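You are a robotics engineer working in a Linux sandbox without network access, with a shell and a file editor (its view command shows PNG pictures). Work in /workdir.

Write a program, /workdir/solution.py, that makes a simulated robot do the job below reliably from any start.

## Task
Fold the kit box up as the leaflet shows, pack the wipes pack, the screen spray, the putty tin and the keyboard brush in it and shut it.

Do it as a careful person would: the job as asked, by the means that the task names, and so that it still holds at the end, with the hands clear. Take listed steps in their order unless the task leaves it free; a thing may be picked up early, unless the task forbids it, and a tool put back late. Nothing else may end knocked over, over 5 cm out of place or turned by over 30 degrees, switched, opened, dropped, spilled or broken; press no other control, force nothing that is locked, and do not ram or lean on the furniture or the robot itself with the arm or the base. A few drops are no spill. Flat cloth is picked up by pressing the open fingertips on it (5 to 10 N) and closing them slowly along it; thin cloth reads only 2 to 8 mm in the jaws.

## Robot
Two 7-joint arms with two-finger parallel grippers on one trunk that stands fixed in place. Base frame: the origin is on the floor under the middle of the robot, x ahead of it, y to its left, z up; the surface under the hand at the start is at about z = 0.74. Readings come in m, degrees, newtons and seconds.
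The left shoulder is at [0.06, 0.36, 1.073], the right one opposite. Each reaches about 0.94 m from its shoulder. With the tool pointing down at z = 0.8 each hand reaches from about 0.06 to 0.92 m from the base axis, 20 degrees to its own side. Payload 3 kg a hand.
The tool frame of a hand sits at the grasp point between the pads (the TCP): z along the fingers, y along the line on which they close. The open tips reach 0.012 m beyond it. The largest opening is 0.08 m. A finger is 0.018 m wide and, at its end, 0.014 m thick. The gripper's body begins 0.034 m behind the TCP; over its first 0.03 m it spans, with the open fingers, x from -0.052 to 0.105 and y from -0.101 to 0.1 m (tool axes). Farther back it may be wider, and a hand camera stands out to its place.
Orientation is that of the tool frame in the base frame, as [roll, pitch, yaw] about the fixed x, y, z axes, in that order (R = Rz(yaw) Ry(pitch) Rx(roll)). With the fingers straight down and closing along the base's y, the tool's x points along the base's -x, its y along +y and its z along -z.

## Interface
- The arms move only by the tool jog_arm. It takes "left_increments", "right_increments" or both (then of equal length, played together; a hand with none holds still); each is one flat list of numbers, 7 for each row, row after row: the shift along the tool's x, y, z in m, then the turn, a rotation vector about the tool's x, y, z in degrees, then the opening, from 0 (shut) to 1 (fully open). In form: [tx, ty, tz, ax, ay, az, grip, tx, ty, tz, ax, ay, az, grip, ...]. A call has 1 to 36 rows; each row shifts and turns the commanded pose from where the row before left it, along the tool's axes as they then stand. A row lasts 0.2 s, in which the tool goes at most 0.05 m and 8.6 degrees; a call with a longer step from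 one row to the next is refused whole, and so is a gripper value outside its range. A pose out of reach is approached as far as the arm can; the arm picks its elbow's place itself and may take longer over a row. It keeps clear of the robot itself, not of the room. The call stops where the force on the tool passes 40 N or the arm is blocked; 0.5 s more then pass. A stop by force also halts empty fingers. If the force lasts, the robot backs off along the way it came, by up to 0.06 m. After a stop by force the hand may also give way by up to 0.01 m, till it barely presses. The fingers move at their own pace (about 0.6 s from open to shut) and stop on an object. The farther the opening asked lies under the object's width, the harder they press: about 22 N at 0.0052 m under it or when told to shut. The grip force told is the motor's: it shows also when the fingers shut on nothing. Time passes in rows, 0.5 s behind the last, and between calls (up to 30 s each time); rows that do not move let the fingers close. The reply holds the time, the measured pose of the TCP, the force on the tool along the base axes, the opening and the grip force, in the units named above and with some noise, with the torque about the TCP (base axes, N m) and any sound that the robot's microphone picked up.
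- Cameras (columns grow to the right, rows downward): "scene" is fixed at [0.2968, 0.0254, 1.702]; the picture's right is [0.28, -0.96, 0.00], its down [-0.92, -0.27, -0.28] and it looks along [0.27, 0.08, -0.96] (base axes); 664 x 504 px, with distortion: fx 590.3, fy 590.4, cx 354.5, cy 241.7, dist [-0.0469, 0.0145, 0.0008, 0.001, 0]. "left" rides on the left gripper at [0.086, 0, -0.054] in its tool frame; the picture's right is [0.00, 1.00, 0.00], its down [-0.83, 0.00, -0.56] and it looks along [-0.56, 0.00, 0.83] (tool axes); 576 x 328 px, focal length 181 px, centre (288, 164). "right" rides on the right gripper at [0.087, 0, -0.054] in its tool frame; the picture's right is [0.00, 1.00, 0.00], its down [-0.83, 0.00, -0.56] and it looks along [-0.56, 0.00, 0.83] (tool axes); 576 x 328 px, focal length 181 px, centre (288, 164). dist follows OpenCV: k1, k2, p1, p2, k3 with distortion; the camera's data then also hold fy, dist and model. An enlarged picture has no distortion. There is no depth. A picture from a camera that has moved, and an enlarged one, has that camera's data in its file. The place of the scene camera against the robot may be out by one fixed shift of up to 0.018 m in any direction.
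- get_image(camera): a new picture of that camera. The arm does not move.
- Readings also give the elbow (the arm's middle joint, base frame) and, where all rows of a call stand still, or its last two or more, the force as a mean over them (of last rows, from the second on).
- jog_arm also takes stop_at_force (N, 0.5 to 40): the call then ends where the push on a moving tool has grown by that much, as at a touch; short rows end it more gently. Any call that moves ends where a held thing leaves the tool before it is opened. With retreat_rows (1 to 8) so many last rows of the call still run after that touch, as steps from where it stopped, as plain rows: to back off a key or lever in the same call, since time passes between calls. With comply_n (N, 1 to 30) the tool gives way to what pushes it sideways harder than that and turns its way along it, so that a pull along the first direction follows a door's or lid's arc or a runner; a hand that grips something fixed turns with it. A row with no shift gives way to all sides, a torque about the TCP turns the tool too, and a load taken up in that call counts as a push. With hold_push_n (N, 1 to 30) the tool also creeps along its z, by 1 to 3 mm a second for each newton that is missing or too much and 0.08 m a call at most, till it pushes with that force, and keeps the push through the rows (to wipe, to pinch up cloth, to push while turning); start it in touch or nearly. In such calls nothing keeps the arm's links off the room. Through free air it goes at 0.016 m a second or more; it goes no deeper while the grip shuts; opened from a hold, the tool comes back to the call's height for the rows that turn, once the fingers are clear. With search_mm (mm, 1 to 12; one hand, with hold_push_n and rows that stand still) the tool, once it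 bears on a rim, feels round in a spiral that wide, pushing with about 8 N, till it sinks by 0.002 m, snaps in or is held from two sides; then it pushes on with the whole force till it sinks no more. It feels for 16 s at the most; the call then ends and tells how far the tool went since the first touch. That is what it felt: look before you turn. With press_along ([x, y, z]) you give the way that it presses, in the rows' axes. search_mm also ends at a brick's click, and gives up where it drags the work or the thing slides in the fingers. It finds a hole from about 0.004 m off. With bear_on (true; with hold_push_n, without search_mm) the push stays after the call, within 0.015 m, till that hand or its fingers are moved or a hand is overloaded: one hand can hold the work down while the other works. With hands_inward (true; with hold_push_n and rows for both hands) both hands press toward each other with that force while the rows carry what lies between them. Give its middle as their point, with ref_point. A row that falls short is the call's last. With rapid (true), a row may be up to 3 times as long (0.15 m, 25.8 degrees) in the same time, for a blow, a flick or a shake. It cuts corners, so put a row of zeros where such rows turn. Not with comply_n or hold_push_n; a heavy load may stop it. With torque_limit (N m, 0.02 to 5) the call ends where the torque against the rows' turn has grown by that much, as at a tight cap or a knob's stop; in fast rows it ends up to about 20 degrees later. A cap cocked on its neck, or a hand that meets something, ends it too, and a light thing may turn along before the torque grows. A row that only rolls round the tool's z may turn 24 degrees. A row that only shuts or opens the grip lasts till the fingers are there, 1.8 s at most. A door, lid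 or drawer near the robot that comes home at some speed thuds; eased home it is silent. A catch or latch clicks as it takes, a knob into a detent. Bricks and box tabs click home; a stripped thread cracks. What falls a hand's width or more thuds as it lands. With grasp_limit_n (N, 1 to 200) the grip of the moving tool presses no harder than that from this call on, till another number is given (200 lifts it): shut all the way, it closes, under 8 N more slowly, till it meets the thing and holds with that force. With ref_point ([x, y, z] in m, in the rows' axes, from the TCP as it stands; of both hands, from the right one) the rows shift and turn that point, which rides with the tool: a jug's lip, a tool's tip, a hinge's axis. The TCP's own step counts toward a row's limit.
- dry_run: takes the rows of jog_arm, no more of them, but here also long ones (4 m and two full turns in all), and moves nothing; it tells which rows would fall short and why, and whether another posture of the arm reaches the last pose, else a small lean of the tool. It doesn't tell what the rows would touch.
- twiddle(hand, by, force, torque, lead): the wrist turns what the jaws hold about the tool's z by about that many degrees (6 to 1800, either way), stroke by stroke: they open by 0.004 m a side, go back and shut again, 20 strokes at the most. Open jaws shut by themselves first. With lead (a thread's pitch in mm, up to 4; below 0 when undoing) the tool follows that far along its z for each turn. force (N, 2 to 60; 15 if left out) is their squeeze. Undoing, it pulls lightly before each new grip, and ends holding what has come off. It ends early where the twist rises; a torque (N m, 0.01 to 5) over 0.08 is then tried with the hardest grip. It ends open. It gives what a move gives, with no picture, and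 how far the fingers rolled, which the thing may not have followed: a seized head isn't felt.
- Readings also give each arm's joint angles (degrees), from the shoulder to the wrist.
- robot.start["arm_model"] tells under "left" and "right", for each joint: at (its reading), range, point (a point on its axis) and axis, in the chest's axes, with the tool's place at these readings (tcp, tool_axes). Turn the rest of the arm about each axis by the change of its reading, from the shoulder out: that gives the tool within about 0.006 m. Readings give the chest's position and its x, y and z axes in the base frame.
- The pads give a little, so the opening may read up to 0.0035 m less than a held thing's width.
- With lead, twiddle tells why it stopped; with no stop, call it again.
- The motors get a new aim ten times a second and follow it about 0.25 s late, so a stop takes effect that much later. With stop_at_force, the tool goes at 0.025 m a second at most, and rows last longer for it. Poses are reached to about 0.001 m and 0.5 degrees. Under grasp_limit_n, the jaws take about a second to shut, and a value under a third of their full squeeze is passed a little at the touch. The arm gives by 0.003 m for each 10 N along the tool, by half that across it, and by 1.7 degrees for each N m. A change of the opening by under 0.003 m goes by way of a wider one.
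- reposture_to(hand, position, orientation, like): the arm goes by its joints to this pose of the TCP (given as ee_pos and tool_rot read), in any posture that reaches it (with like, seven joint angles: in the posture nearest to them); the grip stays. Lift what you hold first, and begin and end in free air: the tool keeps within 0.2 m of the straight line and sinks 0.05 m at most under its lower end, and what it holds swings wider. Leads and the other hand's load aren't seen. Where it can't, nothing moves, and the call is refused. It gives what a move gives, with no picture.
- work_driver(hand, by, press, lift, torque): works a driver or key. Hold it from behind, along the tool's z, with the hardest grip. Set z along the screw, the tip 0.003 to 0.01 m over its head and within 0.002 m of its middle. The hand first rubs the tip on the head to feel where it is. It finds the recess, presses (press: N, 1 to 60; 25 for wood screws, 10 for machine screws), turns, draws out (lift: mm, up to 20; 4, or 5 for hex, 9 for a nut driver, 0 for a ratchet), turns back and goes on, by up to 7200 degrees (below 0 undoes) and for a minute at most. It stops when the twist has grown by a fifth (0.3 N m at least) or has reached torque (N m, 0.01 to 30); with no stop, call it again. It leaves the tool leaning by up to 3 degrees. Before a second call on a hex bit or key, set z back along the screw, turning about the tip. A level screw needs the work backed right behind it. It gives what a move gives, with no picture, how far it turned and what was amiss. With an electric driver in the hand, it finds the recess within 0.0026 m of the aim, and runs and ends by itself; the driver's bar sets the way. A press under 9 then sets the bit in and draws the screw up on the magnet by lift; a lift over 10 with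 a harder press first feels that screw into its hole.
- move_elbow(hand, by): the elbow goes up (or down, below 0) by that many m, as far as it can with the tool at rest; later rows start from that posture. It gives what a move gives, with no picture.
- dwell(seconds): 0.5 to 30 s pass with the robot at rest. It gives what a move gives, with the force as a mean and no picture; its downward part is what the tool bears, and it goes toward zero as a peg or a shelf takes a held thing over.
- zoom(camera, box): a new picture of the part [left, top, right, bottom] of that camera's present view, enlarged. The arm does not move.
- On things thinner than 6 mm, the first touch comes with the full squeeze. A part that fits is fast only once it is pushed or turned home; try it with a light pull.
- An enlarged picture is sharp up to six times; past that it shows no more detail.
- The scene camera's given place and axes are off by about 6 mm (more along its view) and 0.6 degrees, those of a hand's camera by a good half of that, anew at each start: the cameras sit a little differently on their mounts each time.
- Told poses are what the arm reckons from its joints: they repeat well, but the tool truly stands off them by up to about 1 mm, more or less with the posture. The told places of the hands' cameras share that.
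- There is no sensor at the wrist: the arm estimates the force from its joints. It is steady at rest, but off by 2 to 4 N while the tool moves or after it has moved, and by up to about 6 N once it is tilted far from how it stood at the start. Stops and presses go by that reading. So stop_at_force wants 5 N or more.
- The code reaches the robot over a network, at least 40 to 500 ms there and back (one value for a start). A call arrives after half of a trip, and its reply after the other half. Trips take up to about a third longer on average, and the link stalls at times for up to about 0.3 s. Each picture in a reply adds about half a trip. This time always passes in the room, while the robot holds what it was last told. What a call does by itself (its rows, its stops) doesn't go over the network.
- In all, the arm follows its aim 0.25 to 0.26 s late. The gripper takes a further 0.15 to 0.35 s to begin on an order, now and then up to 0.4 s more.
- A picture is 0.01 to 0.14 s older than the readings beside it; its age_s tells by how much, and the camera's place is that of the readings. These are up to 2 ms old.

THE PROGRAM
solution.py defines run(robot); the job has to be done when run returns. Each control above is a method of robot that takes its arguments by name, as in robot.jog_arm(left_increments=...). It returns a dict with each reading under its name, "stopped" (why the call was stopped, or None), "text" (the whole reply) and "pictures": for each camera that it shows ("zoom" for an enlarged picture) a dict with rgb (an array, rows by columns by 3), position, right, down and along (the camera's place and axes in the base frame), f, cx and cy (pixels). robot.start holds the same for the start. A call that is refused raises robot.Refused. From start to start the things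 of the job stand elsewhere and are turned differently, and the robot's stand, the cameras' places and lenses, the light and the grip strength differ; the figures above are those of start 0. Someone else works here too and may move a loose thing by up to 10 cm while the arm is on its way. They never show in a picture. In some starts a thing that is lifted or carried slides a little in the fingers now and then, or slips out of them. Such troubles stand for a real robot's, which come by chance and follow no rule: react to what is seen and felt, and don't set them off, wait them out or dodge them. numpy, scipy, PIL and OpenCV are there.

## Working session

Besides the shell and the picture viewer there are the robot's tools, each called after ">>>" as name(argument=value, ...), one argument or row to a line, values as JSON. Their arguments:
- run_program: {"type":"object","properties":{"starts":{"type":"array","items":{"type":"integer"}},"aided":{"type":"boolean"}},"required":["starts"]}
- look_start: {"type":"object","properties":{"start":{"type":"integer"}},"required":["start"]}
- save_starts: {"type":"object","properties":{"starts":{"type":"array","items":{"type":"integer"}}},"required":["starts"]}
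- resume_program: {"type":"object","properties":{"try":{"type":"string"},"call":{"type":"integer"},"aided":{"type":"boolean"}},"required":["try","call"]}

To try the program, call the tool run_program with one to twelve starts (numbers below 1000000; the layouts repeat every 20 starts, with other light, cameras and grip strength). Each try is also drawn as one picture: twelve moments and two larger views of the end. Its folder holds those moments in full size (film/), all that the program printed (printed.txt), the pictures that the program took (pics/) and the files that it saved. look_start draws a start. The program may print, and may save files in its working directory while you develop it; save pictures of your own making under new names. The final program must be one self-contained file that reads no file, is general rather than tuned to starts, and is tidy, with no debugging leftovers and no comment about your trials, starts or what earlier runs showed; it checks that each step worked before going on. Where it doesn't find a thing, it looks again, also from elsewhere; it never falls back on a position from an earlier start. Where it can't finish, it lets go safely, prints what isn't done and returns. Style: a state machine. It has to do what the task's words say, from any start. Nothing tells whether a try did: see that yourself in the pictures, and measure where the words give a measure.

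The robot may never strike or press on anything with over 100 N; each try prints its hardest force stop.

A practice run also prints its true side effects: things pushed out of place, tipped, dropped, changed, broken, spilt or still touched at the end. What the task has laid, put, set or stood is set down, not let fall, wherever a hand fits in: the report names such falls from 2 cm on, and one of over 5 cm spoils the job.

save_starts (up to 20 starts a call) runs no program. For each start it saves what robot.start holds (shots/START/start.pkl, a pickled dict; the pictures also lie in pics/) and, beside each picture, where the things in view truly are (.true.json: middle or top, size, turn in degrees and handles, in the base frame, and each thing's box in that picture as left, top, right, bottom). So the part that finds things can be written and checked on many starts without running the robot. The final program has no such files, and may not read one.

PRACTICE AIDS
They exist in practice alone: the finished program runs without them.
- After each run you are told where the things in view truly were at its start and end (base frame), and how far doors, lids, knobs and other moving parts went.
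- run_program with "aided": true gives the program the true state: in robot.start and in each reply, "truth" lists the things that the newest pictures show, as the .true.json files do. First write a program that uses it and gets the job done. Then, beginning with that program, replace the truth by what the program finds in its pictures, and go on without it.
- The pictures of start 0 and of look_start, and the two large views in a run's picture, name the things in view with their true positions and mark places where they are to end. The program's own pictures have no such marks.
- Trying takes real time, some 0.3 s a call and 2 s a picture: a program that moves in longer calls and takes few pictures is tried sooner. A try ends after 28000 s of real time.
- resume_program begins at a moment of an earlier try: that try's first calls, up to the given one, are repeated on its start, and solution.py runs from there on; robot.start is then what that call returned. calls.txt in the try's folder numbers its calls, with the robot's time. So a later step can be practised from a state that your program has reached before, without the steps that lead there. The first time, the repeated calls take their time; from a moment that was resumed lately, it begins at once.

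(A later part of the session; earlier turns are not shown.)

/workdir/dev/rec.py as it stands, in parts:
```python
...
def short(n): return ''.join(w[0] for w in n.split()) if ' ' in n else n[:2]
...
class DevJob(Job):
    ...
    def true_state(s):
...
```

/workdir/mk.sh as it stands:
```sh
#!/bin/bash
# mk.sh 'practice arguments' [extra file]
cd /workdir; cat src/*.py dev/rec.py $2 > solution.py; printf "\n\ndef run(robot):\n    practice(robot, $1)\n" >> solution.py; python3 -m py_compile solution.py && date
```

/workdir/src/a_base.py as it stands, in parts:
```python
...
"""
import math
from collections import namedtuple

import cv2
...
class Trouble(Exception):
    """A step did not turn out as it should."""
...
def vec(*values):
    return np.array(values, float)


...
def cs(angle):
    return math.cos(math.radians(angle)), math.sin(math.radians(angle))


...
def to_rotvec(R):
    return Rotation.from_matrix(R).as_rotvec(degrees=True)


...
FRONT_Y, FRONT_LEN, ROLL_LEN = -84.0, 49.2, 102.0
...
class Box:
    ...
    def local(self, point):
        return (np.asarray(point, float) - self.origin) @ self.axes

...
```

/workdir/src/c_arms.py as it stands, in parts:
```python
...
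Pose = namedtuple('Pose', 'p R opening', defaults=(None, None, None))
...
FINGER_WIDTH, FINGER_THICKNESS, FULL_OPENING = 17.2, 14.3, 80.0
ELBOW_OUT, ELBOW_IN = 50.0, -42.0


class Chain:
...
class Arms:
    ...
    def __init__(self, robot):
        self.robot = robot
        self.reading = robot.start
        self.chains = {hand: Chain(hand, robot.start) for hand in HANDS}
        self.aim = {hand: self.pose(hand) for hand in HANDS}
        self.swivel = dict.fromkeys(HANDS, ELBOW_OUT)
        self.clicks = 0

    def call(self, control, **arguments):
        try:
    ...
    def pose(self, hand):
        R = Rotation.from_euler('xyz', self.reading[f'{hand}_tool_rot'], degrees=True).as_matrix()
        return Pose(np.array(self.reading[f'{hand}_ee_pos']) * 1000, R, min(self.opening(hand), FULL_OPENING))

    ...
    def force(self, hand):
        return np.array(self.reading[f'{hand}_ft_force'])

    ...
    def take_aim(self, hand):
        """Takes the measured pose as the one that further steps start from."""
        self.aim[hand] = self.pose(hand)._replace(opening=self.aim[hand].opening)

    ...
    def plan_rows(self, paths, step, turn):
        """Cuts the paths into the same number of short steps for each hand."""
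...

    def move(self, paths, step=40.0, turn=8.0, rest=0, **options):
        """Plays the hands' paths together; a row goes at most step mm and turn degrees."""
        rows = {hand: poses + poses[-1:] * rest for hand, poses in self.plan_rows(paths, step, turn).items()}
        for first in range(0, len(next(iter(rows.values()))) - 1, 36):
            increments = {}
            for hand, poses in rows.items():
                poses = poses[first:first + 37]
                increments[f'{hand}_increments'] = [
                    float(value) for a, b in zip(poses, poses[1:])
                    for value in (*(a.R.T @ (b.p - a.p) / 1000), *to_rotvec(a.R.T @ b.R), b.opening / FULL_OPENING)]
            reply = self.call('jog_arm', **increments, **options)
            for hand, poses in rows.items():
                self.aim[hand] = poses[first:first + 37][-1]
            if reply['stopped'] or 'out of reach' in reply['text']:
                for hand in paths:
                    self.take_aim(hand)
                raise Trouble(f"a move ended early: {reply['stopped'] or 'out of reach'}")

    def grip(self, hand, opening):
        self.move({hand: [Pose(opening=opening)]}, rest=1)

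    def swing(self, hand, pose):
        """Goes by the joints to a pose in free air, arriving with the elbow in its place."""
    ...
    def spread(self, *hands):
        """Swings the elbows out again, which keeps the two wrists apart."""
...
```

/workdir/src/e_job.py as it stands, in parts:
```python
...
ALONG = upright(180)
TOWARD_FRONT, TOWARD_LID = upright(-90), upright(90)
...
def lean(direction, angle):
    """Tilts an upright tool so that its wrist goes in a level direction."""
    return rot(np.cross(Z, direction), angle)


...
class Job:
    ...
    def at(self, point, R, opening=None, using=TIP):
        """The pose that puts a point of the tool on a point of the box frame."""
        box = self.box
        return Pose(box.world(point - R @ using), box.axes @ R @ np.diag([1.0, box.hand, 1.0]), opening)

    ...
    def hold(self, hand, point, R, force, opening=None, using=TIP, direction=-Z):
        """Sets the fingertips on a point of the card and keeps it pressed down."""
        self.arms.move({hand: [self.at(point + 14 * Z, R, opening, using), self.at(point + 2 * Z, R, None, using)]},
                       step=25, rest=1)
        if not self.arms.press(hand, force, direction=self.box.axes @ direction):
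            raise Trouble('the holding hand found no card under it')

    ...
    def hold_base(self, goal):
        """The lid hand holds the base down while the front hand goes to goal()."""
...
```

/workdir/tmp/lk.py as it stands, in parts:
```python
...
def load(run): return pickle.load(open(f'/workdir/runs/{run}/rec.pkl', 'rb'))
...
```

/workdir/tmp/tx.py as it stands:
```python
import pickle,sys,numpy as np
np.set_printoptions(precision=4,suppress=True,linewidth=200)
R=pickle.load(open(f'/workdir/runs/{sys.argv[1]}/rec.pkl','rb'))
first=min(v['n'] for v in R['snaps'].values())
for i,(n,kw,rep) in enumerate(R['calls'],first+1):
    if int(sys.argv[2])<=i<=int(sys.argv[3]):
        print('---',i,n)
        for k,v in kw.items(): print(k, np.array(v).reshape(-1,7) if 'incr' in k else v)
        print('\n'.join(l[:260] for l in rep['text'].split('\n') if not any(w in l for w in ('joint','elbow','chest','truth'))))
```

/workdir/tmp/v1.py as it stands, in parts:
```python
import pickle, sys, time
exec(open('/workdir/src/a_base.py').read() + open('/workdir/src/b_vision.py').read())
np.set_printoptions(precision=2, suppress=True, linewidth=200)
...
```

>>> resume_program(
  try="066_start1",
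  call=47,
  aided=true,
)

```text
start 1: the program ran to its end; ended at 186 s after 54 calls; force stops 1, the hardest at 43 N; side effects: kit box is still touched; kit box front is still touched; kit box inner is still touched; kit box lid is still touched; picture: runs/070_start1/film.png
truly, at the start (base frame, m): kit box middle [0.563, 0.041, 0.741], turned -6.0 degrees; wipes pack middle [0.794, 0.116, 0.75], turned 81.0 degrees; kit box inside top [0.563, 0.043, 0.743], turned -6.0 degrees; screen spray middle [0.781, 0.29, 0.75], turned 24.0 degrees; putty tin middle [0.743, -0.104, 0.75], turned -140.0 degrees; keyboard brush middle [0.803, -0.006, 0.749], turned -148.0 degrees; kit box inner wall middle [0.546, -0.122, 0.741], turned to 0.0 degrees (shut 90.0, open 0.0); kit box wall top middle [0.549, -0.095, 0.741], turned to -0.0 degrees (shut 90.0, open 0.0); kit box front wall middle [0.552, -0.067, 0.741], turned to -0.0 degrees (shut 90.0, open 0.0); kit box left front ear middle [0.449, -0.057, 0.741], turned to -0.0 degrees (shut 90.0, open 0.0); kit box lid middle [0.586, 0.252, 0.741], turned to 0.0 degrees (shut 90.0, open 0.0); kit box lid flap middle [0.596, 0.351, 0.741], turned to 0.0 degrees (shut 90.0, open 0.0); kit box right front ear middle [0.655, -0.079, 0.741], turned to -0.0 degrees (shut 90.0, open 0.0); kit box right lid wing middle [0.679, 0.246, 0.741], turned to 0.0 degrees (shut 90.0, open 0.0); kit box left lid wing middle [0.493, 0.265, 0.741], turned to 0.0 degrees (shut 90.0, open 0.0); kit box back wall middle [0.575, 0.149, 0.741], turned to -0.0 degrees (shut 90.0, open 0.0)
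truly, at the end (base frame, m): kit box middle [0.607, 0.034, 0.741], turned -5.0 degrees; wipes pack middle [0.794, 0.116, 0.75], turned 81.0 degrees; kit box inside top [0.608, 0.035, 0.743], turned -5.0 degrees; screen spray middle [0.781, 0.29, 0.75], turned 24.0 degrees; putty tin middle [0.743, -0.104, 0.75], turned -140.0 degrees; keyboard brush middle [0.803, -0.006, 0.749], turned -148.0 degrees; kit box left front ear middle [0.55, -0.042, 0.766], turned to 90.0 degrees (shut 90.0, open 0.0); kit box back wall middle [0.617, 0.142, 0.741], turned to 0.0 degrees (shut 90.0, open 0.0); kit box wall top middle [0.6, -0.046, 0.791], turned to 88.7 degrees (shut 90.0, open 0.0); kit box inner wall middle [0.603, -0.019, 0.788], turned to 7.1 degrees (shut 90.0, open 0.0); kit box right back ear middle [0.709, 0.13, 0.766], turned to -27.6 degrees (shut 90.0, open 0.0); kit box front wall middle [0.6, -0.05, 0.766], turned to 90.5 degrees (shut 90.0, open 0.0); kit box left side middle [0.528, 0.041, 0.766], turned to 89.2 degrees (shut 90.0, open 0.0); kit box lid middle [0.627, 0.245, 0.741], turned to -0.0 degrees (shut 90.0, open 0.0); kit box right lid wing middle [0.72, 0.24, 0.742], turned to 1.2 degrees (shut 90.0, open 0.0); kit box right side middle [0.686, 0.026, 0.766], turned to 89.2 degrees (shut 90.0, open 0.0)
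truly, parts that move: kit box inner wall turns from 90 (shut) to 0 (open) degrees: 0 at the start, 0 to 12.6 on the way, 7.1 at the end; kit box wall top turns from 90 (shut) to 0 (open) degrees: -0 at the start, -0 to 90.3 on the way, 88.7 at the end; kit box front wall turns from 90 (shut) to 0 (open) degrees: -0 at the start, -0 to 90.7 on the way, 90.5 at the end; kit box left front ear turns from 90 (shut) to 0 (open) degrees: -0 at the start, -18.3 to 143.3 on the way, 90 at the end; kit box lid turns from 90 (shut) to 0 (open) degrees: 0 at the start, -0.1 to 0 on the way, -0 at the end; kit box lid flap turns from 90 (shut) to 0 (open) degrees: 0 at the start, 0 to 0 on the way, 0 at the end; kit box right front ear turns from 90 (shut) to 0 (open) degrees: -0 at the start, -52.1 to 137.1 on the way, 89.3 at the end; kit box right lid wing turns from 90 (shut) to 0 (open) degrees: 0 at the start, 0 to 1.3 on the way, 1.2 at the end
  look #50 sh0.94/274 err[-0.7 -2. ] 0.2 fw=18/19 nw=14/13
  look #54 sh0.84/239 err[-1.7 -1.8] 0.3 fw=138/142 ffe=0/-11 fbe=0/-11 nw=109/106
== fold_side_walls #58 t=109 gap 31('block', 'cam') fmax 20 sw[47, 52]
  look #62 sh0.91/318 err[-0.9  0.2] -0.4 fw=94/92 ffe=-28/-27 fbe=-28/-28 nw=86 nfe=-6/-6 nbe=-8/-6
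  look #65 sh0.90/319 err[-0.6  1. ] -0.5 fw=93/92 ffe=-28/-27 fbe=-28/-28 nw=86 nfe=-7/-6 nbe=-8
  look #77 sh0.96/141 err[-1.3  1.5] -0.4 fw=89/87 ffe=75/72 fbe=-29/-28 nw=82 nfe=74/76 nbe=-8
== fold_front_ears #77 t=142 gap 40('bar', 'block') fmax 17 sw[51, 58]
  look #93 sh0.91/138 err[-1.7  0.2] -0.4 fr=17/12 ri=0/8 fw=84/83 ffe=75/72 fbe=-28/-28 nw=83 nfe=74/76 nbe=-8/-6
== start_front_wall #93 t=167 gap 144('bar', 'block') fmax 17 sw[52, 57]
  #94 t=172 F[-41 -235 62][1 -0 1]w30 D[43 116 15][2 3 13]w79 fbe=-28 fw=83 fw=1 fr=12 in=1 nfe=76 nw=1 ri=8 box[ 1.8 -1.2  1. ] tilt0
  #95 t=174 F[-41 -228 30][0 -1 1]w30 D[43 116 15][2 3 14]w79 fbe=-28 ffe=72 fw=83 fw=1 fr=12 in=1 nfe=76 ri=8 box[ 1.8 -1.2  1. ] tilt0
  #96 t=177 F[-40 -144 74][1 -2 2]w30 D[42 115 15][2 2 13]w79 fbe=-28 ffe=72 fw=83 fw=1 fr=25 in=12 nfe=76 ri=76 box[ 1.8 -1.2  1. ] tilt0
  #97 t=180 F[-40 -83 76][1 -1 5]w30 D[42 115 15][0 2 14]w79 fbe=-28 ffe=94 fw=1 fr=79 in=11 nfe=98 nw=81 ri=74 box[ 1.8 -1.2  1. ] tilt0
  #98 t=181 F[-41 -70 64][0 -0 5]w30 D[42 115 15][1 2 14]w79 fbe=-28 ffe=96 fw=1 fr=91 in=11 nfe=109 nw=88 ri=80 box[ 1.8 -1.2  1. ] tilt0
  #99 t=183 F[-40 -71 62][-2 1 11]w30 D[42 115 15][1 2 13]w79 fbe=-28 ffe=96 fw=1 fr=90 in=11 nfe=106 nw=89 ri=84 box[ 1.8 -1.2  1. ] tilt0
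  #100 t=184 F[-40 -70 62][-5 -8 31]w31 D[42 115 15][2 2 13]w79 fbe=-28 ffe=96 fw=1 fr=91 in=11 nfe=106 nw=90 ri=85 box[ 1.8 -1.2  1. ] tilt0
   ! 101 ['stopped in row 3 (right hand): the force on the tool passed its limit at 43 N (the readings are from after the stop); the commanded pose is now the measured one']
  #101 t=186 F[-40 -68 61][-0 1 6]w41 D[44 116 15][0 -1 4]w80 fbe=-28 ffe=89 fw=1 fr=86 in=9 nfe=89 nw=89 ri=90 box[ 2.8 -1.1  1. ] tilt0
TROUBLE roll_front_wall a move ended early: stopped in row 3 (right hand): the force on the tool passed its limit at 43 N (the readings are from after the stop); the commanded pose is now the measured one
 at #101 t=186 F[-40 -68 61][-0 1 6]w41 D[44 116 15][0 -1 4]w80 fbe=-28 ffe=89 fw=1 fr=86 in=9 nfe=89 nw=89 ri=90 box[ 2.8 -1.1  1. ] tilt0
== roll_front_wall #101 t=186 gap 38('bar', 'bar') fmax 32 sw[51, 49]
```

```bash
cd /workdir && cat > dev/x4.py <<'E'

class X4(DevJob):
    def log(s, tag):
        a = s.arms; T = s.true_state(); h = s.front_hand
        print(tag, s.robot.n, np.round(s.box.local(a.pose(h).p) - [0, 0, 12], 1), np.round(a.force(h) @ s.box.axes), f'w{a.opening(h):.1f}', ' '.join(f'{short(n)}={T[n]:.0f}' for n in ('front', 'rim', 'inner', 'far front ear', 'near front ear', 'far wall', 'near wall') if n in T))
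    def roll_front_wall(self):
        hand, arms, opening = self.front_hand, self.arms, 30
        XR = 0
        def toe(y, z):
            return self.at((XR, y, z), ALONG, opening, vec(0, opening / 2 + FINGER_THICKNESS, 12))

        def on_inner(front, total, distance):
            (c, s), (C, S) = cs(front), cs(total)
            return FRONT_Y - FRONT_LEN * c - distance * C - 1.5 * S, 1.5 + FRONT_LEN * s + distance * S - 1.5 * C

        def at_edge(front, total):
            y, z = on_inner(front, total, 55)
            return toe(y - 1.8, z - 13.3)

        def on_face(front, total):
            y, z = on_inner(front, total, 41)
            return toe(y + 2 * cs(total)[1], z + 1.5 * cs(total)[0])

        def astride(y, z, width):
            return self.at((XR, y + width / 2, z), ALONG, width)

        self.hold_base(lambda: toe(-205, 50))
        arms.spread(hand)
        arms.move({hand: [toe(-198, 18)]}, step=25)
        arms.move({hand: [at_edge(*a) for a in ((14, 21), (20, 35), (24, 50), (26, 65), (26, 80), (26, 95), (26, 108))]},
                  step=10)
        self.robot.verbose = True
        for a in ((45, 118), (60, 126), (72, 134), (82, 142), (90, 150), (91, 160), (91, 170), (91, 180), (91, 186)):
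            arms.move({hand: [on_face(*a)]}, step=8)
        for a in ((-88, 46, 30), (-87, 42, 30), (-86, 36, 30), (-85, 25, 28), (-85, 14, 24)):
            arms.move({hand: [astride(*a)]}, step=3, rest=1)
        return 'done'
E
./mk.sh "resume='070_start1', state='roll_front_wall', cls=X4" dev/x4.py
```

```text
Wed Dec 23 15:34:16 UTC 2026
```

>>> resume_program(
  try="070_start1",
  call=93,
  aided=true,
)

```text
start 1: the program ran to its end; ended at 193 s after 16 calls; force stops 1, the hardest at 41 N; side effects: kit box is still touched; kit box inner is still touched; kit box lid is still touched; picture: runs/071_start1/film.png
truly, at the start (base frame, m): kit box middle [0.563, 0.041, 0.741], turned -6.0 degrees; wipes pack middle [0.794, 0.116, 0.75], turned 81.0 degrees; kit box inside top [0.563, 0.043, 0.743], turned -6.0 degrees; screen spray middle [0.781, 0.29, 0.75], turned 24.0 degrees; putty tin middle [0.743, -0.104, 0.75], turned -140.0 degrees; keyboard brush middle [0.803, -0.006, 0.749], turned -148.0 degrees; kit box inner wall middle [0.546, -0.122, 0.741], turned to 0.0 degrees (shut 90.0, open 0.0); kit box wall top middle [0.549, -0.095, 0.741], turned to -0.0 degrees (shut 90.0, open 0.0); kit box front wall middle [0.552, -0.067, 0.741], turned to -0.0 degrees (shut 90.0, open 0.0); kit box left front ear middle [0.449, -0.057, 0.741], turned to -0.0 degrees (shut 90.0, open 0.0); kit box lid middle [0.586, 0.252, 0.741], turned to 0.0 degrees (shut 90.0, open 0.0); kit box lid flap middle [0.596, 0.351, 0.741], turned to 0.0 degrees (shut 90.0, open 0.0); kit box right front ear middle [0.655, -0.079, 0.741], turned to -0.0 degrees (shut 90.0, open 0.0); kit box right lid wing middle [0.679, 0.246, 0.741], turned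 to 0.0 degrees (shut 90.0, open 0.0); kit box left lid wing middle [0.493, 0.265, 0.741], turned to 0.0 degrees (shut 90.0, open 0.0); kit box back wall middle [0.575, 0.149, 0.741], turned to -0.0 degrees (shut 90.0, open 0.0)
truly, at the end (base frame, m): kit box middle [0.607, 0.034, 0.741], turned -5.0 degrees; wipes pack middle [0.794, 0.116, 0.75], turned 81.0 degrees; kit box inside top [0.608, 0.036, 0.743], turned -5.0 degrees; screen spray middle [0.781, 0.29, 0.75], turned 24.0 degrees; putty tin middle [0.743, -0.104, 0.75], turned -140.0 degrees; keyboard brush middle [0.803, -0.006, 0.749], turned -148.0 degrees; kit box inner wall middle [0.602, -0.031, 0.79], turned to 9.6 degrees (shut 90.0, open 0.0); kit box wall top middle [0.599, -0.059, 0.789], turned to 95.4 degrees (shut 90.0, open 0.0); kit box front wall middle [0.599, -0.056, 0.765], turned to 75.3 degrees (shut 90.0, open 0.0); kit box back wall middle [0.617, 0.142, 0.741], turned to 0.0 degrees (shut 90.0, open 0.0); kit box right back ear middle [0.708, 0.13, 0.766], turned to -27.6 degrees (shut 90.0, open 0.0); kit box left front ear middle [0.551, -0.043, 0.766], turned to 88.8 degrees (shut 90.0, open 0.0); kit box right front ear middle [0.65, -0.051, 0.766], turned to 88.8 degrees (shut 90.0, open 0.0); kit box lid middle [0.626, 0.245, 0.741], turned to -0.0 degrees (shut 90.0, open 0.0); kit box left side middle [0.529, 0.041, 0.766], turned to 90.0 degrees (shut 90.0, open 0.0); kit box right lid wing middle [0.72, 0.24, 0.742], turned to 1.2 degrees (shut 90.0, open 0.0)
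truly, parts that move: kit box inner wall turns from 90 (shut) to 0 (open) degrees: 0 at the start, 0 to 12.6 on the way, 9.6 at the end; kit box wall top turns from 90 (shut) to 0 (open) degrees: -0 at the start, -0 to 96.6 on the way, 95.4 at the end; kit box front wall turns from 90 (shut) to 0 (open) degrees: -0 at the start, -0 to 77.6 on the way, 75.3 at the end; kit box left front ear turns from 90 (shut) to 0 (open) degrees: -0 at the start, -18.3 to 143.3 on the way, 88.8 at the end; kit box lid turns from 90 (shut) to 0 (open) degrees: 0 at the start, -0.1 to 0 on the way, -0 at the end; kit box lid flap turns from 90 (shut) to 0 (open) degrees: 0 at the start, 0 to 0 on the way, 0 at the end; kit box right front ear turns from 90 (shut) to 0 (open) degrees: -0 at the start, -52.1 to 137.1 on the way, 88.8 at the end; kit box right lid wing turns from 90 (shut) to 0 (open) degrees: 0 at the start, 0 to 1.3 on the way, 1.2 at the end
     . 97 [  -0.6 -129.8   71.2] [ 1. -4. -0.] w29.5 fr=36 ri=79 in=9 ffe=73 nfe=76 fw=81
     . 98 [  -0.4 -113.9   76.7] [ 1. -2.  0.] w29.6 fr=48 ri=78 in=8 ffe=78 nfe=78 fw=80
     . 99 [  -1.  -101.    77.1] [-0. -3.  2.] w29.6 fr=57 ri=77 in=8 ffe=81 nfe=80 fw=80
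     . 100 [ -0.6 -87.6  74.5] [-1. -2.  2.] w29.6 fr=67 ri=76 in=8 ffe=84 nfe=85 fw=80
     . 101 [ -0.5 -78.3  71.2] [-1. -2.  2.] w29.6 fr=75 ri=75 in=8 ffe=92 nfe=94 fw=80
     . 102 [ -0.4 -74.1  65. ] [-1.  1.  4.] w30.0 fr=77 ri=78 in=11 ffe=94 nfe=98 nw=82
     . 103 [ -0.6 -72.1  58.7] [1. 1. 4.] w30.0 fr=78 ri=83 in=12 ffe=91 nfe=98 nw=85
     . 104 [ -0.5 -71.7  51.8] [1. 1. 5.] w30.2 fr=78 ri=93 in=10 ffe=89 nfe=95 nw=89
     . 105 [ -0.6 -71.8  51.3] [-1. -1. 12.] w30.2 fr=77 ri=96 in=7 ffe=89 nfe=94 nw=90
     . 106 [ -0.6 -71.9  51.3] [-1.  2. 13.] w30.2 fr=77 ri=97 in=7 ffe=89 nfe=93 nw=90
     . 107 [ -0.6 -71.8  51.1] [-3. -3. 22.] w30.2 fr=77 ri=96 in=7 ffe=89 nfe=93 nw=90
     . 108 [ -0.5 -71.6  50.9] [-7. -9. 36.] w30.2 fr=77 ri=96 in=7 ffe=89 nfe=94 nw=90
   ! 109 ['stopped in row 2 (right hand): the force on the tool passed its limit at 41 N (the readings are from after the stop); the commanded pose is now the measured one']
     . 109 [  0.2 -70.6  51.3] [-2. -2.  6.] w33.4 fr=76 ri=95 in=9 ffe=89 nfe=89 nw=90
TROUBLE roll_front_wall a move ended early: stopped in row 2 (right hand): the force on the tool passed its limit at 41 N (the readings are from after the stop); the commanded pose is now the measured one
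   at 109 [  0.2 -70.6  51.3] [-2. -2.  6.] w33.4 fr=76 ri=95 in=9 ffe=89 nfe=89 nw=90
== roll_front_wall #109 t=193 gap 11('bar', 'bar') fmax 38 sw[51, 50]
```

```bash
cd /workdir && python3 - <<'E'
p='dev/x4.py'; s=open(p).read()
s=s.replace("self.arms, 30","self.arms, 44").replace("XR = 0","XR = -30")
s=s.replace("""        def toe(y, z):
            return self.at((XR, y, z), ALONG, opening, vec(0, opening / 2 + FINGER_THICKNESS, 12))""","""        def toe(y, z, tilt=0):
            return self.at((XR, y, z), lean(-Y, tilt) @ ALONG, opening, vec(0, opening / 2 + FINGER_THICKNESS, 12))""")
s=s.replace("""        def on_face(front, total):
            y, z = on_inner(front, total, 41)
            return toe(y + 2 * cs(total)[1], z + 1.5 * cs(total)[0])""","""        def on_face(front, total, tilt):
            y, z = on_inner(front, total, 41)
            return toe(y + 2 * cs(total)[1], z + 1.5 * cs(total)[0], tilt)""")
s=s.replace("""        def astride(y, z, width):
            return self.at((XR, y + width / 2, z), ALONG, width)""","""        def astride(y, z, width, tilt=0):
            return self.at((XR, y, z), lean(-Y, tilt) @ ALONG, width, vec(0, -width / 2, 12))""")
a=s.index("        for a in ((45, 118)"); b=s.index("        return 'done'")
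s=s[:a]+"""        for a in ((45, 118, 0), (60, 130, 0), (72, 146, 5), (80, 160, 12), (86, 168, 16)):
            arms.move({hand: [on_face(*a)]}, step=8)
        for a in ((-93, 44, 38, 16), (-86, 45, 30, 16), (-86, 40, 30, 12), (-86, 34, 30, 8), (-86, 25, 28, 4), (-86, 14, 24), (-86, 10, 18), (-86, 10, 12), (-85, 10, 0)):
            arms.move({hand: [astride(*a)]}, step=3, rest=1)
"""+s[b:]
open(p,'w').write(s)
E
./mk.sh "resume='070_start1', state='roll_front_wall', cls=X4" dev/x4.py
```

```text
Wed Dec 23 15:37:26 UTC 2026
```

>>> resume_program(
  try="070_start1",
  call=93,
  aided=true,
)

```text
start 1: the program ran to its end; ended at 194 s after 14 calls; force stops 0; side effects: kit box is still touched; kit box front is still touched; kit box inner is still touched; kit box lid is still touched; picture: runs/072_start1/film.png
truly, at the start (base frame, m): kit box middle [0.563, 0.041, 0.741], turned -6.0 degrees; wipes pack middle [0.794, 0.116, 0.75], turned 81.0 degrees; kit box inside top [0.563, 0.043, 0.743], turned -6.0 degrees; screen spray middle [0.781, 0.29, 0.75], turned 24.0 degrees; putty tin middle [0.743, -0.104, 0.75], turned -140.0 degrees; keyboard brush middle [0.803, -0.006, 0.749], turned -148.0 degrees; kit box inner wall middle [0.546, -0.122, 0.741], turned to 0.0 degrees (shut 90.0, open 0.0); kit box wall top middle [0.549, -0.095, 0.741], turned to -0.0 degrees (shut 90.0, open 0.0); kit box front wall middle [0.552, -0.067, 0.741], turned to -0.0 degrees (shut 90.0, open 0.0); kit box left front ear middle [0.449, -0.057, 0.741], turned to -0.0 degrees (shut 90.0, open 0.0); kit box lid middle [0.586, 0.252, 0.741], turned to 0.0 degrees (shut 90.0, open 0.0); kit box lid flap middle [0.596, 0.351, 0.741], turned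 to 0.0 degrees (shut 90.0, open 0.0); kit box right front ear middle [0.655, -0.079, 0.741], turned to -0.0 degrees (shut 90.0, open 0.0); kit box right lid wing middle [0.679, 0.246, 0.741], turned to 0.0 degrees (shut 90.0, open 0.0); kit box left lid wing middle [0.493, 0.265, 0.741], turned to 0.0 degrees (shut 90.0, open 0.0); kit box back wall middle [0.575, 0.149, 0.741], turned to -0.0 degrees (shut 90.0, open 0.0)
truly, at the end (base frame, m): kit box middle [0.607, 0.032, 0.741], turned -5.0 degrees; wipes pack middle [0.794, 0.116, 0.75], turned 81.0 degrees; kit box inside top [0.607, 0.034, 0.743], turned -5.0 degrees; screen spray middle [0.781, 0.29, 0.75], turned 24.0 degrees; putty tin middle [0.743, -0.104, 0.75], turned -140.0 degrees; keyboard brush middle [0.803, -0.006, 0.749], turned -148.0 degrees; kit box inner wall middle [0.601, -0.033, 0.769], turned to 52.5 degrees (shut 90.0, open 0.0); kit box front wall middle [0.599, -0.052, 0.766], turned to 88.5 degrees (shut 90.0, open 0.0); kit box wall top middle [0.599, -0.049, 0.79], turned to 96.8 degrees (shut 90.0, open 0.0); kit box back wall middle [0.617, 0.14, 0.741], turned to 0.0 degrees (shut 90.0, open 0.0); kit box right back ear middle [0.708, 0.128, 0.766], turned to -27.6 degrees (shut 90.0, open 0.0); kit box left side middle [0.528, 0.04, 0.766], turned to 90.2 degrees (shut 90.0, open 0.0); kit box lid middle [0.627, 0.243, 0.741], turned to 0.0 degrees (shut 90.0, open 0.0); kit box right lid wing middle [0.72, 0.238, 0.742], turned to 1.2 degrees (shut 90.0, open 0.0); kit box right side middle [0.685, 0.025, 0.766], turned to 90.5 degrees (shut 90.0, open 0.0); kit box left back ear middle [0.535, 0.147, 0.766], turned to -6.5 degrees (shut 90.0, open 0.0)
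truly, parts that move: kit box inner wall turns from 90 (shut) to 0 (open) degrees: 0 at the start, 0 to 52.6 on the way, 52.5 at the end; kit box wall top turns from 90 (shut) to 0 (open) degrees: -0 at the start, -0 to 98.3 on the way, 96.8 at the end; kit box front wall turns from 90 (shut) to 0 (open) degrees: -0 at the start, -0 to 90.6 on the way, 88.5 at the end; kit box left front ear turns from 90 (shut) to 0 (open) degrees: -0 at the start, -0 to 108.4 on the way, 89.5 at the end; kit box lid turns from 90 (shut) to 0 (open) degrees: 0 at the start, 0 to 0 on the way, 0 at the end; kit box lid flap turns from 90 (shut) to 0 (open) degrees: 0 at the start, 0 to 0 on the way, 0 at the end; kit box right front ear turns from 90 (shut) to 0 (open) degrees: -0 at the start, -0 to 101.5 on the way, 89.5 at the end; kit box right lid wing turns from 90 (shut) to 0 (open) degrees: 0 at the start, 0 to 1.2 on the way, 1.2 at the end
     . 97 [ -30.8 -136.2   71.2] [ 1. -3. -1.] w43.2 fr=40 ri=75 in=9 ffe=75 nfe=76 fw=80
     . 98 [ -30.8 -119.1   74.6] [ 1. -2.  1.] w43.3 fr=55 ri=73 in=8 ffe=80 nfe=80 fw=80
     . 99 [ -30.5 -102.8   67.9] [ 0. -1.  2.] w43.3 fr=68 ri=74 in=8 ffe=84 nfe=84 fw=80
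     . 100 [-30.7 -92.9  56.3] [-1.  0.  3.] w43.7 fr=76 ri=77 in=11 ffe=92 nfe=95 nw=81
     . 101 [-30.8 -86.2  50.7] [-1. -1.  6.] w43.9 fr=82 ri=78 in=10 ffe=99 nfe=104 nw=83
     . 102 [-30.8 -79.2  49. ] [-1. -2.  3.] w37.8 fr=86 ri=82 in=9 ffe=102 nfe=108 nw=86
     . 103 [-30.6 -76.5  49.2] [-1. -2.  3.] w30.9 fr=88 ri=82 in=8 ffe=93 nfe=102 nw=87
     . 104 [-30.4 -74.4  44.2] [-0. -1.  4.] w30.3 fr=90 ri=92 in=9 ffe=93 nfe=92 nw=90
     . 105 [-30.6 -73.4  37.9] [1. 0. 6.] w30.2 fr=91 ri=98 in=17 ffe=92 nfe=92 nw=90
     . 106 [-30.9 -72.4  26. ] [-2.  3.  2.] w31.5 fr=90 ri=98 in=39 ffe=90 nfe=90 nw=90
   ! 107 ['stopped in row 4 (right hand): the held thing left the tool; the commanded pose is now the measured one']
     . 107 [-30.6 -76.   24.5] [ 1. -0.  1.] w25.0 fr=88 ri=97 in=53 ffe=90 nfe=90 nw=90
TROUBLE roll_front_wall a move ended early: stopped in row 4 (right hand): the held thing left the tool; the commanded pose is now the measured one
   at 107 [-30.6 -76.   24.5] [ 1. -0.  1.] w25.0 fr=88 ri=97 in=53 ffe=90 nfe=90 nw=90
== roll_front_wall #107 t=194 gap 25('bar', 'bar') fmax 15 sw[51, 50]
```

```bash
cd /workdir && python3 - <<'E'
p='src/c_arms.py'; s=open(p).read()
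a=s.index("    def move(self, paths"); b=s.index("    def grip(self")
s=s[:a]+'''    def move(self, paths, step=40.0, turn=8.0, rest=0, **options):
        """Plays the hands' paths together; a row goes at most step mm and turn degrees."""
        rows = {hand: poses + poses[-1:] * rest for hand, poses in self.plan_rows(paths, step, turn).items()}
        while len(next(iter(rows.values()))) > 1:
            increments = {
                f'{hand}_increments': [
                    float(value) for a, b in zip(poses, poses[1:ROWS + 1])
                    for value in (*(a.R.T @ (b.p - a.p) / 1000), *to_rotvec(a.R.T @ b.R), b.opening / FULL_OPENING)]
                for hand, poses in rows.items()}
            reply = self.call('jog_arm', **increments, **options)
            self.aim.update({hand: poses[:ROWS + 1][-1] for hand, poses in rows.items()})
            if not reply['stopped'] and 'out of reach' not in reply['text']:
                rows = {hand: poses[ROWS:] for hand, poses in rows.items()}
                continue
            for hand in paths:
                self.take_aim(hand)
            if 'left the tool' not in (reply['stopped'] or '') or self.carrying:
                raise Trouble(f"a move ended early: {reply['stopped'] or 'out of reach'}")
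            row = int(re.search(r'stopped in row (\\d+)', reply['text']).group(1))
            rows = self.plan_rows({hand: poses[row:] for hand, poses in rows.items()}, step, turn)

'''+s[b:]
s=s.replace("        self.clicks = 0\n","        self.clicks = 0\n        self.carrying = False\n")
s=s.replace("ELBOW_OUT, ELBOW_IN = 50.0, -42.0\n","ELBOW_OUT, ELBOW_IN = 50.0, -42.0\nROWS = 36\n")
open(p,'w').write(s)
p='src/a_base.py'; s=open(p).read()
s=s.replace("import math\n","import math\nimport re\n")
open(p,'w').write(s)
p='dev/x4.py'; s=open(p).read()
a=s.index("        self.robot.verbose = True"); b=s.index("        return 'done'")
s=s[:a]+"""        arms.move({hand: [on_face(*a) for a in ((45, 118, 0), (60, 130, 0), (72, 146, 5), (80, 160, 12), (86, 168, 16))]}, step=8)
        arms.move({hand: [astride(*a) for a in ((-93, 44, 38, 16), (-86, 45, 30, 16), (-86, 40, 30, 12), (-86, 34, 30, 8), (-86, 25, 30, 4))]}, step=3)
        self.robot.verbose = True
        for a in ((-86, 14, 30), (-86, 10, 22), (-86, 10, 15), (-85, 10, 0)):
            arms.move({hand: [astride(*a)]}, step=3, rest=1)
        for i in range(4):
            w = arms.opening(hand)
            arms.move({hand: [Pose(opening=w + 3.5)] * 2 + [Pose(opening=0)]}, rest=2)
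        arms.grip(hand, 30)
        arms.move({hand: [self.at((0, -81, 75), ALONG)]})
        arms.move({hand: [self.at((0, -81, 75), TOWARD_FRONT, 80)]})
        self.hold(hand, vec(0, -81, 52), TOWARD_FRONT, 22)
        print('clicks', arms.clicks)
"""+s[b:]
open(p,'w').write(s)
E
python3 tmp/tx.py 072_start1 107 107 | tail -3; python3 - <<'E'
import pickle
R=pickle.load(open('/workdir/runs/072_start1/rec.pkl','rb')); print(R['calls'][-1][2]['stopped'])
E
./mk.sh "resume='070_start1', state='roll_front_wall', cls=X4" dev/x4.py
```

```text
right_width: 0.025
right_grasp_force: 2.0
stopped in row 4 (right hand): the held thing left the tool; the commanded pose is now the measured one
stopped in row 4 (right hand): the held thing left the tool; the commanded pose is now the measured one
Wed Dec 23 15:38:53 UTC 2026
```

>>> resume_program(
  try="070_start1",
  call=93,
  aided=true,
)

```text
start 1: the program ran to its end; ended at 214 s after 20 calls; force stops 0; side effects: kit box is still touched; kit box roll is still touched; kit box lid is still touched; picture: runs/073_start1/film.png
truly, at the start (base frame, m): kit box middle [0.563, 0.041, 0.741], turned -6.0 degrees; wipes pack middle [0.794, 0.116, 0.75], turned 81.0 degrees; kit box inside top [0.563, 0.043, 0.743], turned -6.0 degrees; screen spray middle [0.781, 0.29, 0.75], turned 24.0 degrees; putty tin middle [0.743, -0.104, 0.75], turned -140.0 degrees; keyboard brush middle [0.803, -0.006, 0.749], turned -148.0 degrees; kit box inner wall middle [0.546, -0.122, 0.741], turned to 0.0 degrees (shut 90.0, open 0.0); kit box wall top middle [0.549, -0.095, 0.741], turned to -0.0 degrees (shut 90.0, open 0.0); kit box front wall middle [0.552, -0.067, 0.741], turned to -0.0 degrees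 (shut 90.0, open 0.0); kit box left front ear middle [0.449, -0.057, 0.741], turned to -0.0 degrees (shut 90.0, open 0.0); kit box lid middle [0.586, 0.252, 0.741], turned to 0.0 degrees (shut 90.0, open 0.0); kit box lid flap middle [0.596, 0.351, 0.741], turned to 0.0 degrees (shut 90.0, open 0.0); kit box right front ear middle [0.655, -0.079, 0.741], turned to -0.0 degrees (shut 90.0, open 0.0); kit box right lid wing middle [0.679, 0.246, 0.741], turned to 0.0 degrees (shut 90.0, open 0.0); kit box left lid wing middle [0.493, 0.265, 0.741], turned to 0.0 degrees (shut 90.0, open 0.0); kit box back wall middle [0.575, 0.149, 0.741], turned to -0.0 degrees (shut 90.0, open 0.0)
truly, at the end (base frame, m): kit box middle [0.606, 0.031, 0.741], turned -5.0 degrees; wipes pack middle [0.794, 0.116, 0.75], turned 81.0 degrees; kit box inside top [0.606, 0.033, 0.743], turned -5.0 degrees; screen spray middle [0.781, 0.29, 0.75], turned 24.0 degrees; putty tin middle [0.743, -0.104, 0.75], turned -140.0 degrees; keyboard brush middle [0.803, -0.006, 0.749], turned -148.0 degrees; kit box wall top middle [0.599, -0.049, 0.792], turned to 68.9 degrees (shut 90.0, open 0.0); kit box inner wall middle [0.599, -0.045, 0.769], turned to 109.3 degrees (shut 90.0, open 0.0); kit box front wall middle [0.598, -0.052, 0.766], turned to 90.4 degrees (shut 90.0, open 0.0); kit box back wall middle [0.616, 0.139, 0.741], turned to 0.0 degrees (shut 90.0, open 0.0); kit box right back ear middle [0.707, 0.128, 0.766], turned to -27.6 degrees (shut 90.0, open 0.0); kit box lid middle [0.625, 0.243, 0.741], turned to -0.0 degrees (shut 90.0, open 0.0); kit box right lid wing middle [0.718, 0.237, 0.742], turned to 1.2 degrees (shut 90.0, open 0.0); kit box left side middle [0.527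, 0.038, 0.766], turned to 88.3 degrees (shut 90.0, open 0.0); kit box right side middle [0.684, 0.024, 0.766], turned to 90.4 degrees (shut 90.0, open 0.0); kit box left back ear middle [0.533, 0.146, 0.766], turned to -6.5 degrees (shut 90.0, open 0.0)
truly, parts that move: kit box inner wall turns from 90 (shut) to 0 (open) degrees: 0 at the start, 0 to 109.3 on the way, 109.3 at the end; kit box wall top turns from 90 (shut) to 0 (open) degrees: -0 at the start, -0 to 98.3 on the way, 68.9 at the end; kit box front wall turns from 90 (shut) to 0 (open) degrees: -0 at the start, -0 to 90.5 on the way, 90.4 at the end; kit box left front ear turns from 90 (shut) to 0 (open) degrees: -0 at the start, -0 to 105.4 on the way, 90 at the end; kit box lid turns from 90 (shut) to 0 (open) degrees: 0 at the start, 0 to 0 on the way, -0 at the end; kit box lid flap turns from 90 (shut) to 0 (open) degrees: 0 at the start, 0 to 0 on the way, 0 at the end; kit box right front ear turns from 90 (shut) to 0 (open) degrees: -0 at the start, -0 to 99.9 on the way, 89.9 at the end; kit box right lid wing turns from 90 (shut) to 0 (open) degrees: 0 at the start, 0 to 1.2 on the way, 1.2 at the end
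     . 99 [-30.4 -71.5  14.3] [0. 2. 4.] w30.6 fr=90 ri=98 in=51 ffe=90 nfe=90 nw=90
     . 100 [-30.1 -74.3  13.4] [-2.  2.  9.] w24.4 fr=90 ri=97 in=60 ffe=90 nfe=90 nw=90
     . 101 [-30.2 -76.   13.6] [1. 5. 8.] w22.7 fr=89 ri=96 in=64 ffe=90 nfe=90 nw=90
     . 102 [-30.8 -81.1  13.8] [-2.  7.  9.] w20.3 fr=89 ri=87 in=76 ffe=90 nfe=90 nw=90
     . 103 [-31.  -82.2  14.4] [-1. -3.  1.] w15.9 fr=89 ri=76 in=93 ffe=90 nfe=90 nw=89
     . 104 [-30.7 -82.2  14.6] [-3. -4.  4.] w14.0 fr=90 ri=72 in=100 ffe=90 nfe=90 nw=89
     . 105 [-30.8 -83.8  15.2] [-1. -4.  2.] w10.0 fr=90 ri=70 in=108 ffe=90 nfe=90 nw=88
     . 106 [-31.2 -83.8  15.2] [-1.  0. -0.] w9.7 fr=90 ri=70 in=109 ffe=90 nfe=90 nw=88
     . 107 [-30.4 -83.8  15.3] [-0. -0. -0.] w29.8 fr=90 ri=70 in=109 ffe=90 nfe=90 nw=88
     . 108 [ -0.2 -81.8  74.2] [ 1.  0. -0.] w29.8 fr=90 ri=70 in=109 ffe=90 nfe=90 fw=90
     . 109 [ -0.9 -81.9  74.5] [-0.  0. -0.] w79.7 fr=90 ri=70 in=109 ffe=90 nfe=90 fw=90
     . 110 [ -0.3 -82.   54.2] [ 1. -1.  2.] w79.6 fr=90 ri=70 in=109 ffe=90 nfe=90 nw=88
     . 111 [ -0.3 -81.9  53.8] [-1. -4. 15.] w79.6 fr=90 ri=70 in=109 ffe=90 nfe=90 nw=88
     . 112 [ -0.3 -81.8  53.7] [-2. -5. 20.] w79.6 fr=90 ri=69 in=109 ffe=90 nfe=90 nw=88
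     . 113 [ -0.2 -81.5  53.7] [-3. -5. 22.] w79.6 fr=90 ri=69 in=109 ffe=90 nfe=90 nw=88
clicks 0
== roll_front_wall #113 t=214 gap 20('bar', 'bar') fmax 23 sw[51, 60]
```

```bash
cd /workdir && grep -l click runs/*/printed.txt | head; for f in $(grep -l "click" runs/0[0-4]*/printed.txt | head -3); do echo $f; grep -B8 -A3 click $f | cut -c1-230 | head -30; done; cat dev/e15.py
```

```text
runs/031_start1/printed.txt
runs/073_start1/printed.txt
runs/031_start1/printed.txt
above t=210 | L [-150.7  300.4  211.9] F[-0.6 -1.2  0.5] w80 | R [  0.2 -81.2  67.3] F[0.8 0.1 0.4] w0 | fw=90 iw=103 lfe=90 ls=89 rbe=-1 rfe=90 rs=89 wt=76 box[0. 0. 1.] yaw-6 tilt0
   ! ['heard: click, click']
pressed t=213 | L [-150.9  300.4  211.9] F[-0.7 -0.8  1.1] w80 | R [  0.4 -80.9  65.1] F[-1.7 -1.8  7. ] w0 | fw=90 iw=99 lfe=90 ls=89 rbe=-1 rfe=90 rs=89 wt=80 box[-0.1  1.   1. ] yaw-6 tilt0
pressed t=215 | L [-151.   300.4  212.1] F[-0.5 -0.6  0.6] w80 | R [  0.7 -79.9  64.7] F[-4.7 -2.3 14.5] w0 | fw=90 iw=98 lfe=91 ls=89 rbe=-1 rfe=91 rs=89 wt=80 box[0.9 1.1 1. ] yaw-6 tilt0
pressed t=217 | L [-151.1  300.3  212.2] F[-0.4 -0.3  0.6] w80 | R [  0.7 -79.6  64.1] F[-5.4 -4.1 22.2] w0 | fw=91 iw=94 lfe=91 ls=89 rbe=-1 rfe=91 rs=89 wt=85 box[0.9 1.1 1. ] yaw-6 tilt0

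def run(robot):
    b = resumed(robot); b.grip['right'] = 0
    b.log('start')
    b.go(right=[(None, None, 0.3)], settle=3); b.log('opened')
    b.go(right=shift(b, 'right', (0, 0, 100)), settle=1); b.log('off')
    b.take(robot.dwell(seconds=10)); b.log('10s')
    b.go(right=at(b, (0, -200, 150), DOWN), left=at(b, (-150, 300, 200), DOWN), settle=1)
    b.zoom_at(b.P(0, 0, 20), 0.15); b.log('z')
    b.zoom_at(b.P(0, 150, 20), 0.22); b.log('z')
    for n, t in b.now.items(): print(t)
```

```bash
cd /workdir && python3 tmp/tx.py 073_start1 100 103 | grep -v "^left_\|torque"
```

```text
--- 100 jog_arm
right_increments [[ 0.    -0.002  0.002  0.     0.     0.     0.275]
 [-0.    -0.002  0.002  0.     0.    -0.     0.275]
 [ 0.     0.     0.     0.     0.     0.     0.275]]
t: 187.8
right_ee_pos: [0.5683, -0.0368, 0.7654]
right_tool_rot: [179.8, 0.0, 174.7]
right_ft_force: [-1.4, 2.0, 8.6]
right_width: 0.0244
right_grasp_force: 8.0
--- 101 jog_arm
right_increments [[ 0.     -0.0017 -0.      0.      0.      0.      0.1875]
 [ 0.     -0.0017 -0.      0.      0.      0.      0.1875]
 [ 0.      0.      0.      0.      0.      0.      0.1875]]
t: 189.3
right_ee_pos: [0.5681, -0.0385, 0.7656]
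right_tool_rot: [179.2, 0.2, 174.5]
right_ft_force: [1.8, 5.3, 7.7]
right_width: 0.0227
right_grasp_force: 17.6
--- 102 jog_arm
right_increments [[-0.     -0.0022 -0.      0.      0.      0.      0.    ]
 [-0.     -0.0022 -0.      0.      0.      0.      0.    ]
 [-0.     -0.0022 -0.      0.      0.      0.      0.    ]
 [ 0.      0.      0.      0.      0.      0.      0.    ]]
t: 191.4
right_ee_pos: [0.567, -0.0435, 0.7658]
right_tool_rot: [178.9, 0.2, 174.7]
right_ft_force: [-1.4, 7.3, 9.2]
right_width: 0.0203
right_grasp_force: 16.8
--- 103 jog_arm
right_increments [[0.     0.     0.     0.     0.     0.     0.2975]
 [0.     0.     0.     0.     0.     0.     0.2975]
 [0.     0.     0.     0.     0.     0.     0.    ]
 [0.     0.     0.     0.     0.     0.     0.    ]
 [0.     0.     0.     0.     0.     0.     0.    ]]
t: 194.3
right_ee_pos: [0.5667, -0.0446, 0.7664]
right_tool_rot: [178.2, 0.3, 174.7]
right_ft_force: [-1.2, -2.7, 0.9]
right_mean force: [-1.2, -0.22, 0.55]
right_width: 0.0159
right_grasp_force: 20.5
```

```bash
cd /workdir && python3 - <<'E'
p='dev/x4.py'; s=open(p).read()
a=s.index("        self.robot.verbose = True"); b=s.index("        arms.grip(hand, 30)")
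s=s[:a]+"""        arms.move({hand: [astride(-86, 16, 30), astride(-86, 14, 22)]}, step=3)
        self.robot.verbose = True
        for i, z in enumerate((14, 10, 8, 8, 8)):
            w = arms.opening(hand)
            arms.move({hand: [astride(-86, z, w + 4)]}, step=3, rest=1)
            arms.move({hand: [astride(-88, z, max(9, w - 6))._replace(opening=0)]}, step=3, rest=2)
"""+s[b:]
open(p,'w').write(s)
E
./mk.sh "resume='070_start1', state='roll_front_wall', cls=X4" dev/x4.py
```

```text
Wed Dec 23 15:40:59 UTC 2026
```

>>> resume_program(
  try="070_start1",
  call=93,
  aided=true,
)

```text
start 1: the program ran to its end; ended at 216 s after 23 calls; force stops 0; side effects: kit box is still touched; kit box roll is still touched; kit box lid is still touched; picture: runs/074_start1/film.png
truly, at the start (base frame, m): kit box middle [0.563, 0.041, 0.741], turned -6.0 degrees; wipes pack middle [0.794, 0.116, 0.75], turned 81.0 degrees; kit box inside top [0.563, 0.043, 0.743], turned -6.0 degrees; screen spray middle [0.781, 0.29, 0.75], turned 24.0 degrees; putty tin middle [0.743, -0.104, 0.75], turned -140.0 degrees; keyboard brush middle [0.803, -0.006, 0.749], turned -148.0 degrees; kit box inner wall middle [0.546, -0.122, 0.741], turned to 0.0 degrees (shut 90.0, open 0.0); kit box wall top middle [0.549, -0.095, 0.741], turned to -0.0 degrees (shut 90.0, open 0.0); kit box front wall middle [0.552, -0.067, 0.741], turned to -0.0 degrees (shut 90.0, open 0.0); kit box left front ear middle [0.449, -0.057, 0.741], turned to -0.0 degrees (shut 90.0, open 0.0); kit box lid middle [0.586, 0.252, 0.741], turned to 0.0 degrees (shut 90.0, open 0.0); kit box lid flap middle [0.596, 0.351, 0.741], turned to 0.0 degrees (shut 90.0, open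 0.0); kit box right front ear middle [0.655, -0.079, 0.741], turned to -0.0 degrees (shut 90.0, open 0.0); kit box right lid wing middle [0.679, 0.246, 0.741], turned to 0.0 degrees (shut 90.0, open 0.0); kit box left lid wing middle [0.493, 0.265, 0.741], turned to 0.0 degrees (shut 90.0, open 0.0); kit box back wall middle [0.575, 0.149, 0.741], turned to -0.0 degrees (shut 90.0, open 0.0)
truly, at the end (base frame, m): kit box middle [0.606, 0.032, 0.741], turned -5.0 degrees; wipes pack middle [0.794, 0.116, 0.75], turned 81.0 degrees; kit box inside top [0.606, 0.034, 0.743], turned -5.0 degrees; screen spray middle [0.781, 0.29, 0.75], turned 24.0 degrees; putty tin middle [0.743, -0.104, 0.75], turned -140.0 degrees; keyboard brush middle [0.803, -0.006, 0.749], turned -148.0 degrees; kit box wall top middle [0.598, -0.047, 0.791], turned to 88.7 degrees (shut 90.0, open 0.0); kit box front wall middle [0.598, -0.051, 0.766], turned to 90.6 degrees (shut 90.0, open 0.0); kit box back wall middle [0.616, 0.141, 0.741], turned to 0.0 degrees (shut 90.0, open 0.0); kit box right back ear middle [0.707, 0.128, 0.766], turned to -27.6 degrees (shut 90.0, open 0.0); kit box lid middle [0.626, 0.244, 0.741], turned to -0.0 degrees (shut 90.0, open 0.0); kit box right lid wing middle [0.719, 0.238, 0.742], turned to 1.2 degrees (shut 90.0, open 0.0); kit box left side middle [0.527, 0.04, 0.766], turned to 89.2 degrees (shut 90.0, open 0.0); kit box right side middle [0.684, 0.025, 0.766], turned to 90.4 degrees (shut 90.0, open 0.0); kit box left back ear middle [0.534, 0.148, 0.766], turned to -6.5 degrees (shut 90.0, open 0.0); kit box left lid wing middle [0.533, 0.256, 0.742], turned to 1.2 degrees (shut 90.0, open 0.0)
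truly, parts that move: kit box inner wall turns from 90 (shut) to 0 (open) degrees: 0 at the start, 0 to 106.6 on the way, 90.5 at the end; kit box wall top turns from 90 (shut) to 0 (open) degrees: -0 at the start, -0 to 98.3 on the way, 88.7 at the end; kit box front wall turns from 90 (shut) to 0 (open) degrees: -0 at the start, -0 to 90.6 on the way, 90.6 at the end; kit box left front ear turns from 90 (shut) to 0 (open) degrees: -0 at the start, -0 to 105.4 on the way, 90.6 at the end; kit box lid turns from 90 (shut) to 0 (open) degrees: 0 at the start, 0 to 0 on the way, -0 at the end; kit box lid flap turns from 90 (shut) to 0 (open) degrees: 0 at the start, 0 to 0 on the way, 0 at the end; kit box right front ear turns from 90 (shut) to 0 (open) degrees: -0 at the start, -0 to 99.9 on the way, 90.1 at the end; kit box right lid wing turns from 90 (shut) to 0 (open) degrees: 0 at the start, 0 to 1.2 on the way, 1.2 at the end
     . 100 [-30.5 -72.9  14.1] [1. 2. 2.] w28.2 fr=90 ri=97 in=56 ffe=90 nfe=90 nw=90
     . 101 [-30.1 -78.6  14.7] [1. 4. 3.] w18.2 fr=89 ri=81 in=85 ffe=90 nfe=90 nw=89
     . 102 [-30.2 -76.2   9.5] [-1. -2. -0.] w23.0 fr=89 ri=82 in=81 ffe=90 nfe=90 nw=89
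     . 103 [-30.5 -82.7  10.6] [ 0. -0.  2.] w9.2 fr=90 ri=74 in=107 ffe=90 nfe=90 nw=88
     . 104 [-30.2 -80.6   7. ] [ 1. -2.  0.] w13.7 fr=90 ri=78 in=101 ffe=90 nfe=90 nw=89
     . 105 [-30.8 -82.5   7.3] [1. 4. 1.] w9.2 fr=90 ri=80 in=101 ffe=90 nfe=90 nw=89
     . 106 [-30.2 -80.9   7.3] [ 1. -1.  1.] w13.4 fr=90 ri=80 in=99 ffe=90 nfe=90 nw=89
   ! 107 ['heard: click, click']
     . 107 [-30.6 -82.7   7.2] [2. 4. 1.] w9.2 fr=90 ri=81 in=99 ffe=90 nfe=90 nw=89
     . 108 [-30.4 -80.8   7.4] [-0. -1.  2.] w13.4 fr=90 ri=81 in=98 ffe=90 nfe=90 nw=89
     . 109 [-30.3 -82.3   7.7] [2. 4. 1.] w9.2 fr=90 ri=82 in=98 ffe=90 nfe=90 nw=89
     . 110 [-30.3 -84.5   7.9] [1. 1. 0.] w30.2 fr=90 ri=82 in=97 ffe=90 nfe=90 nw=89
     . 111 [ -0.5 -81.7  74.4] [ 2.  1. -1.] w30.2 fr=90 ri=82 in=97 ffe=90 nfe=90 fw=90
     . 112 [ -0.1 -81.4  74.3] [ 1. -0.  1.] w80.0 fr=90 ri=82 in=97 ffe=90 nfe=90 fw=90
     . 113 [ -0.5 -81.8  53.1] [-0. -1. -0.] w80.0 fr=90 ri=82 in=97 ffe=90 nfe=90 nw=89
     . 114 [ -0.4 -81.1  52.7] [-2. -2. 10.] w80.0 fr=90 ri=82 in=97 ffe=90 nfe=90 nw=89
     . 115 [ -0.5 -80.9  52. ] [-3. -3. 18.] w80.0 fr=90 ri=87 in=92 ffe=90 nfe=91 nw=89
     . 116 [ -0.5 -80.8  51.9] [-4. -4. 21.] w80.0 fr=91 ri=89 in=90 ffe=90 nfe=91 nw=89
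clicks 2
== roll_front_wall #116 t=215 gap 20('bar', 'bar') fmax 22 sw[51, 59]
```

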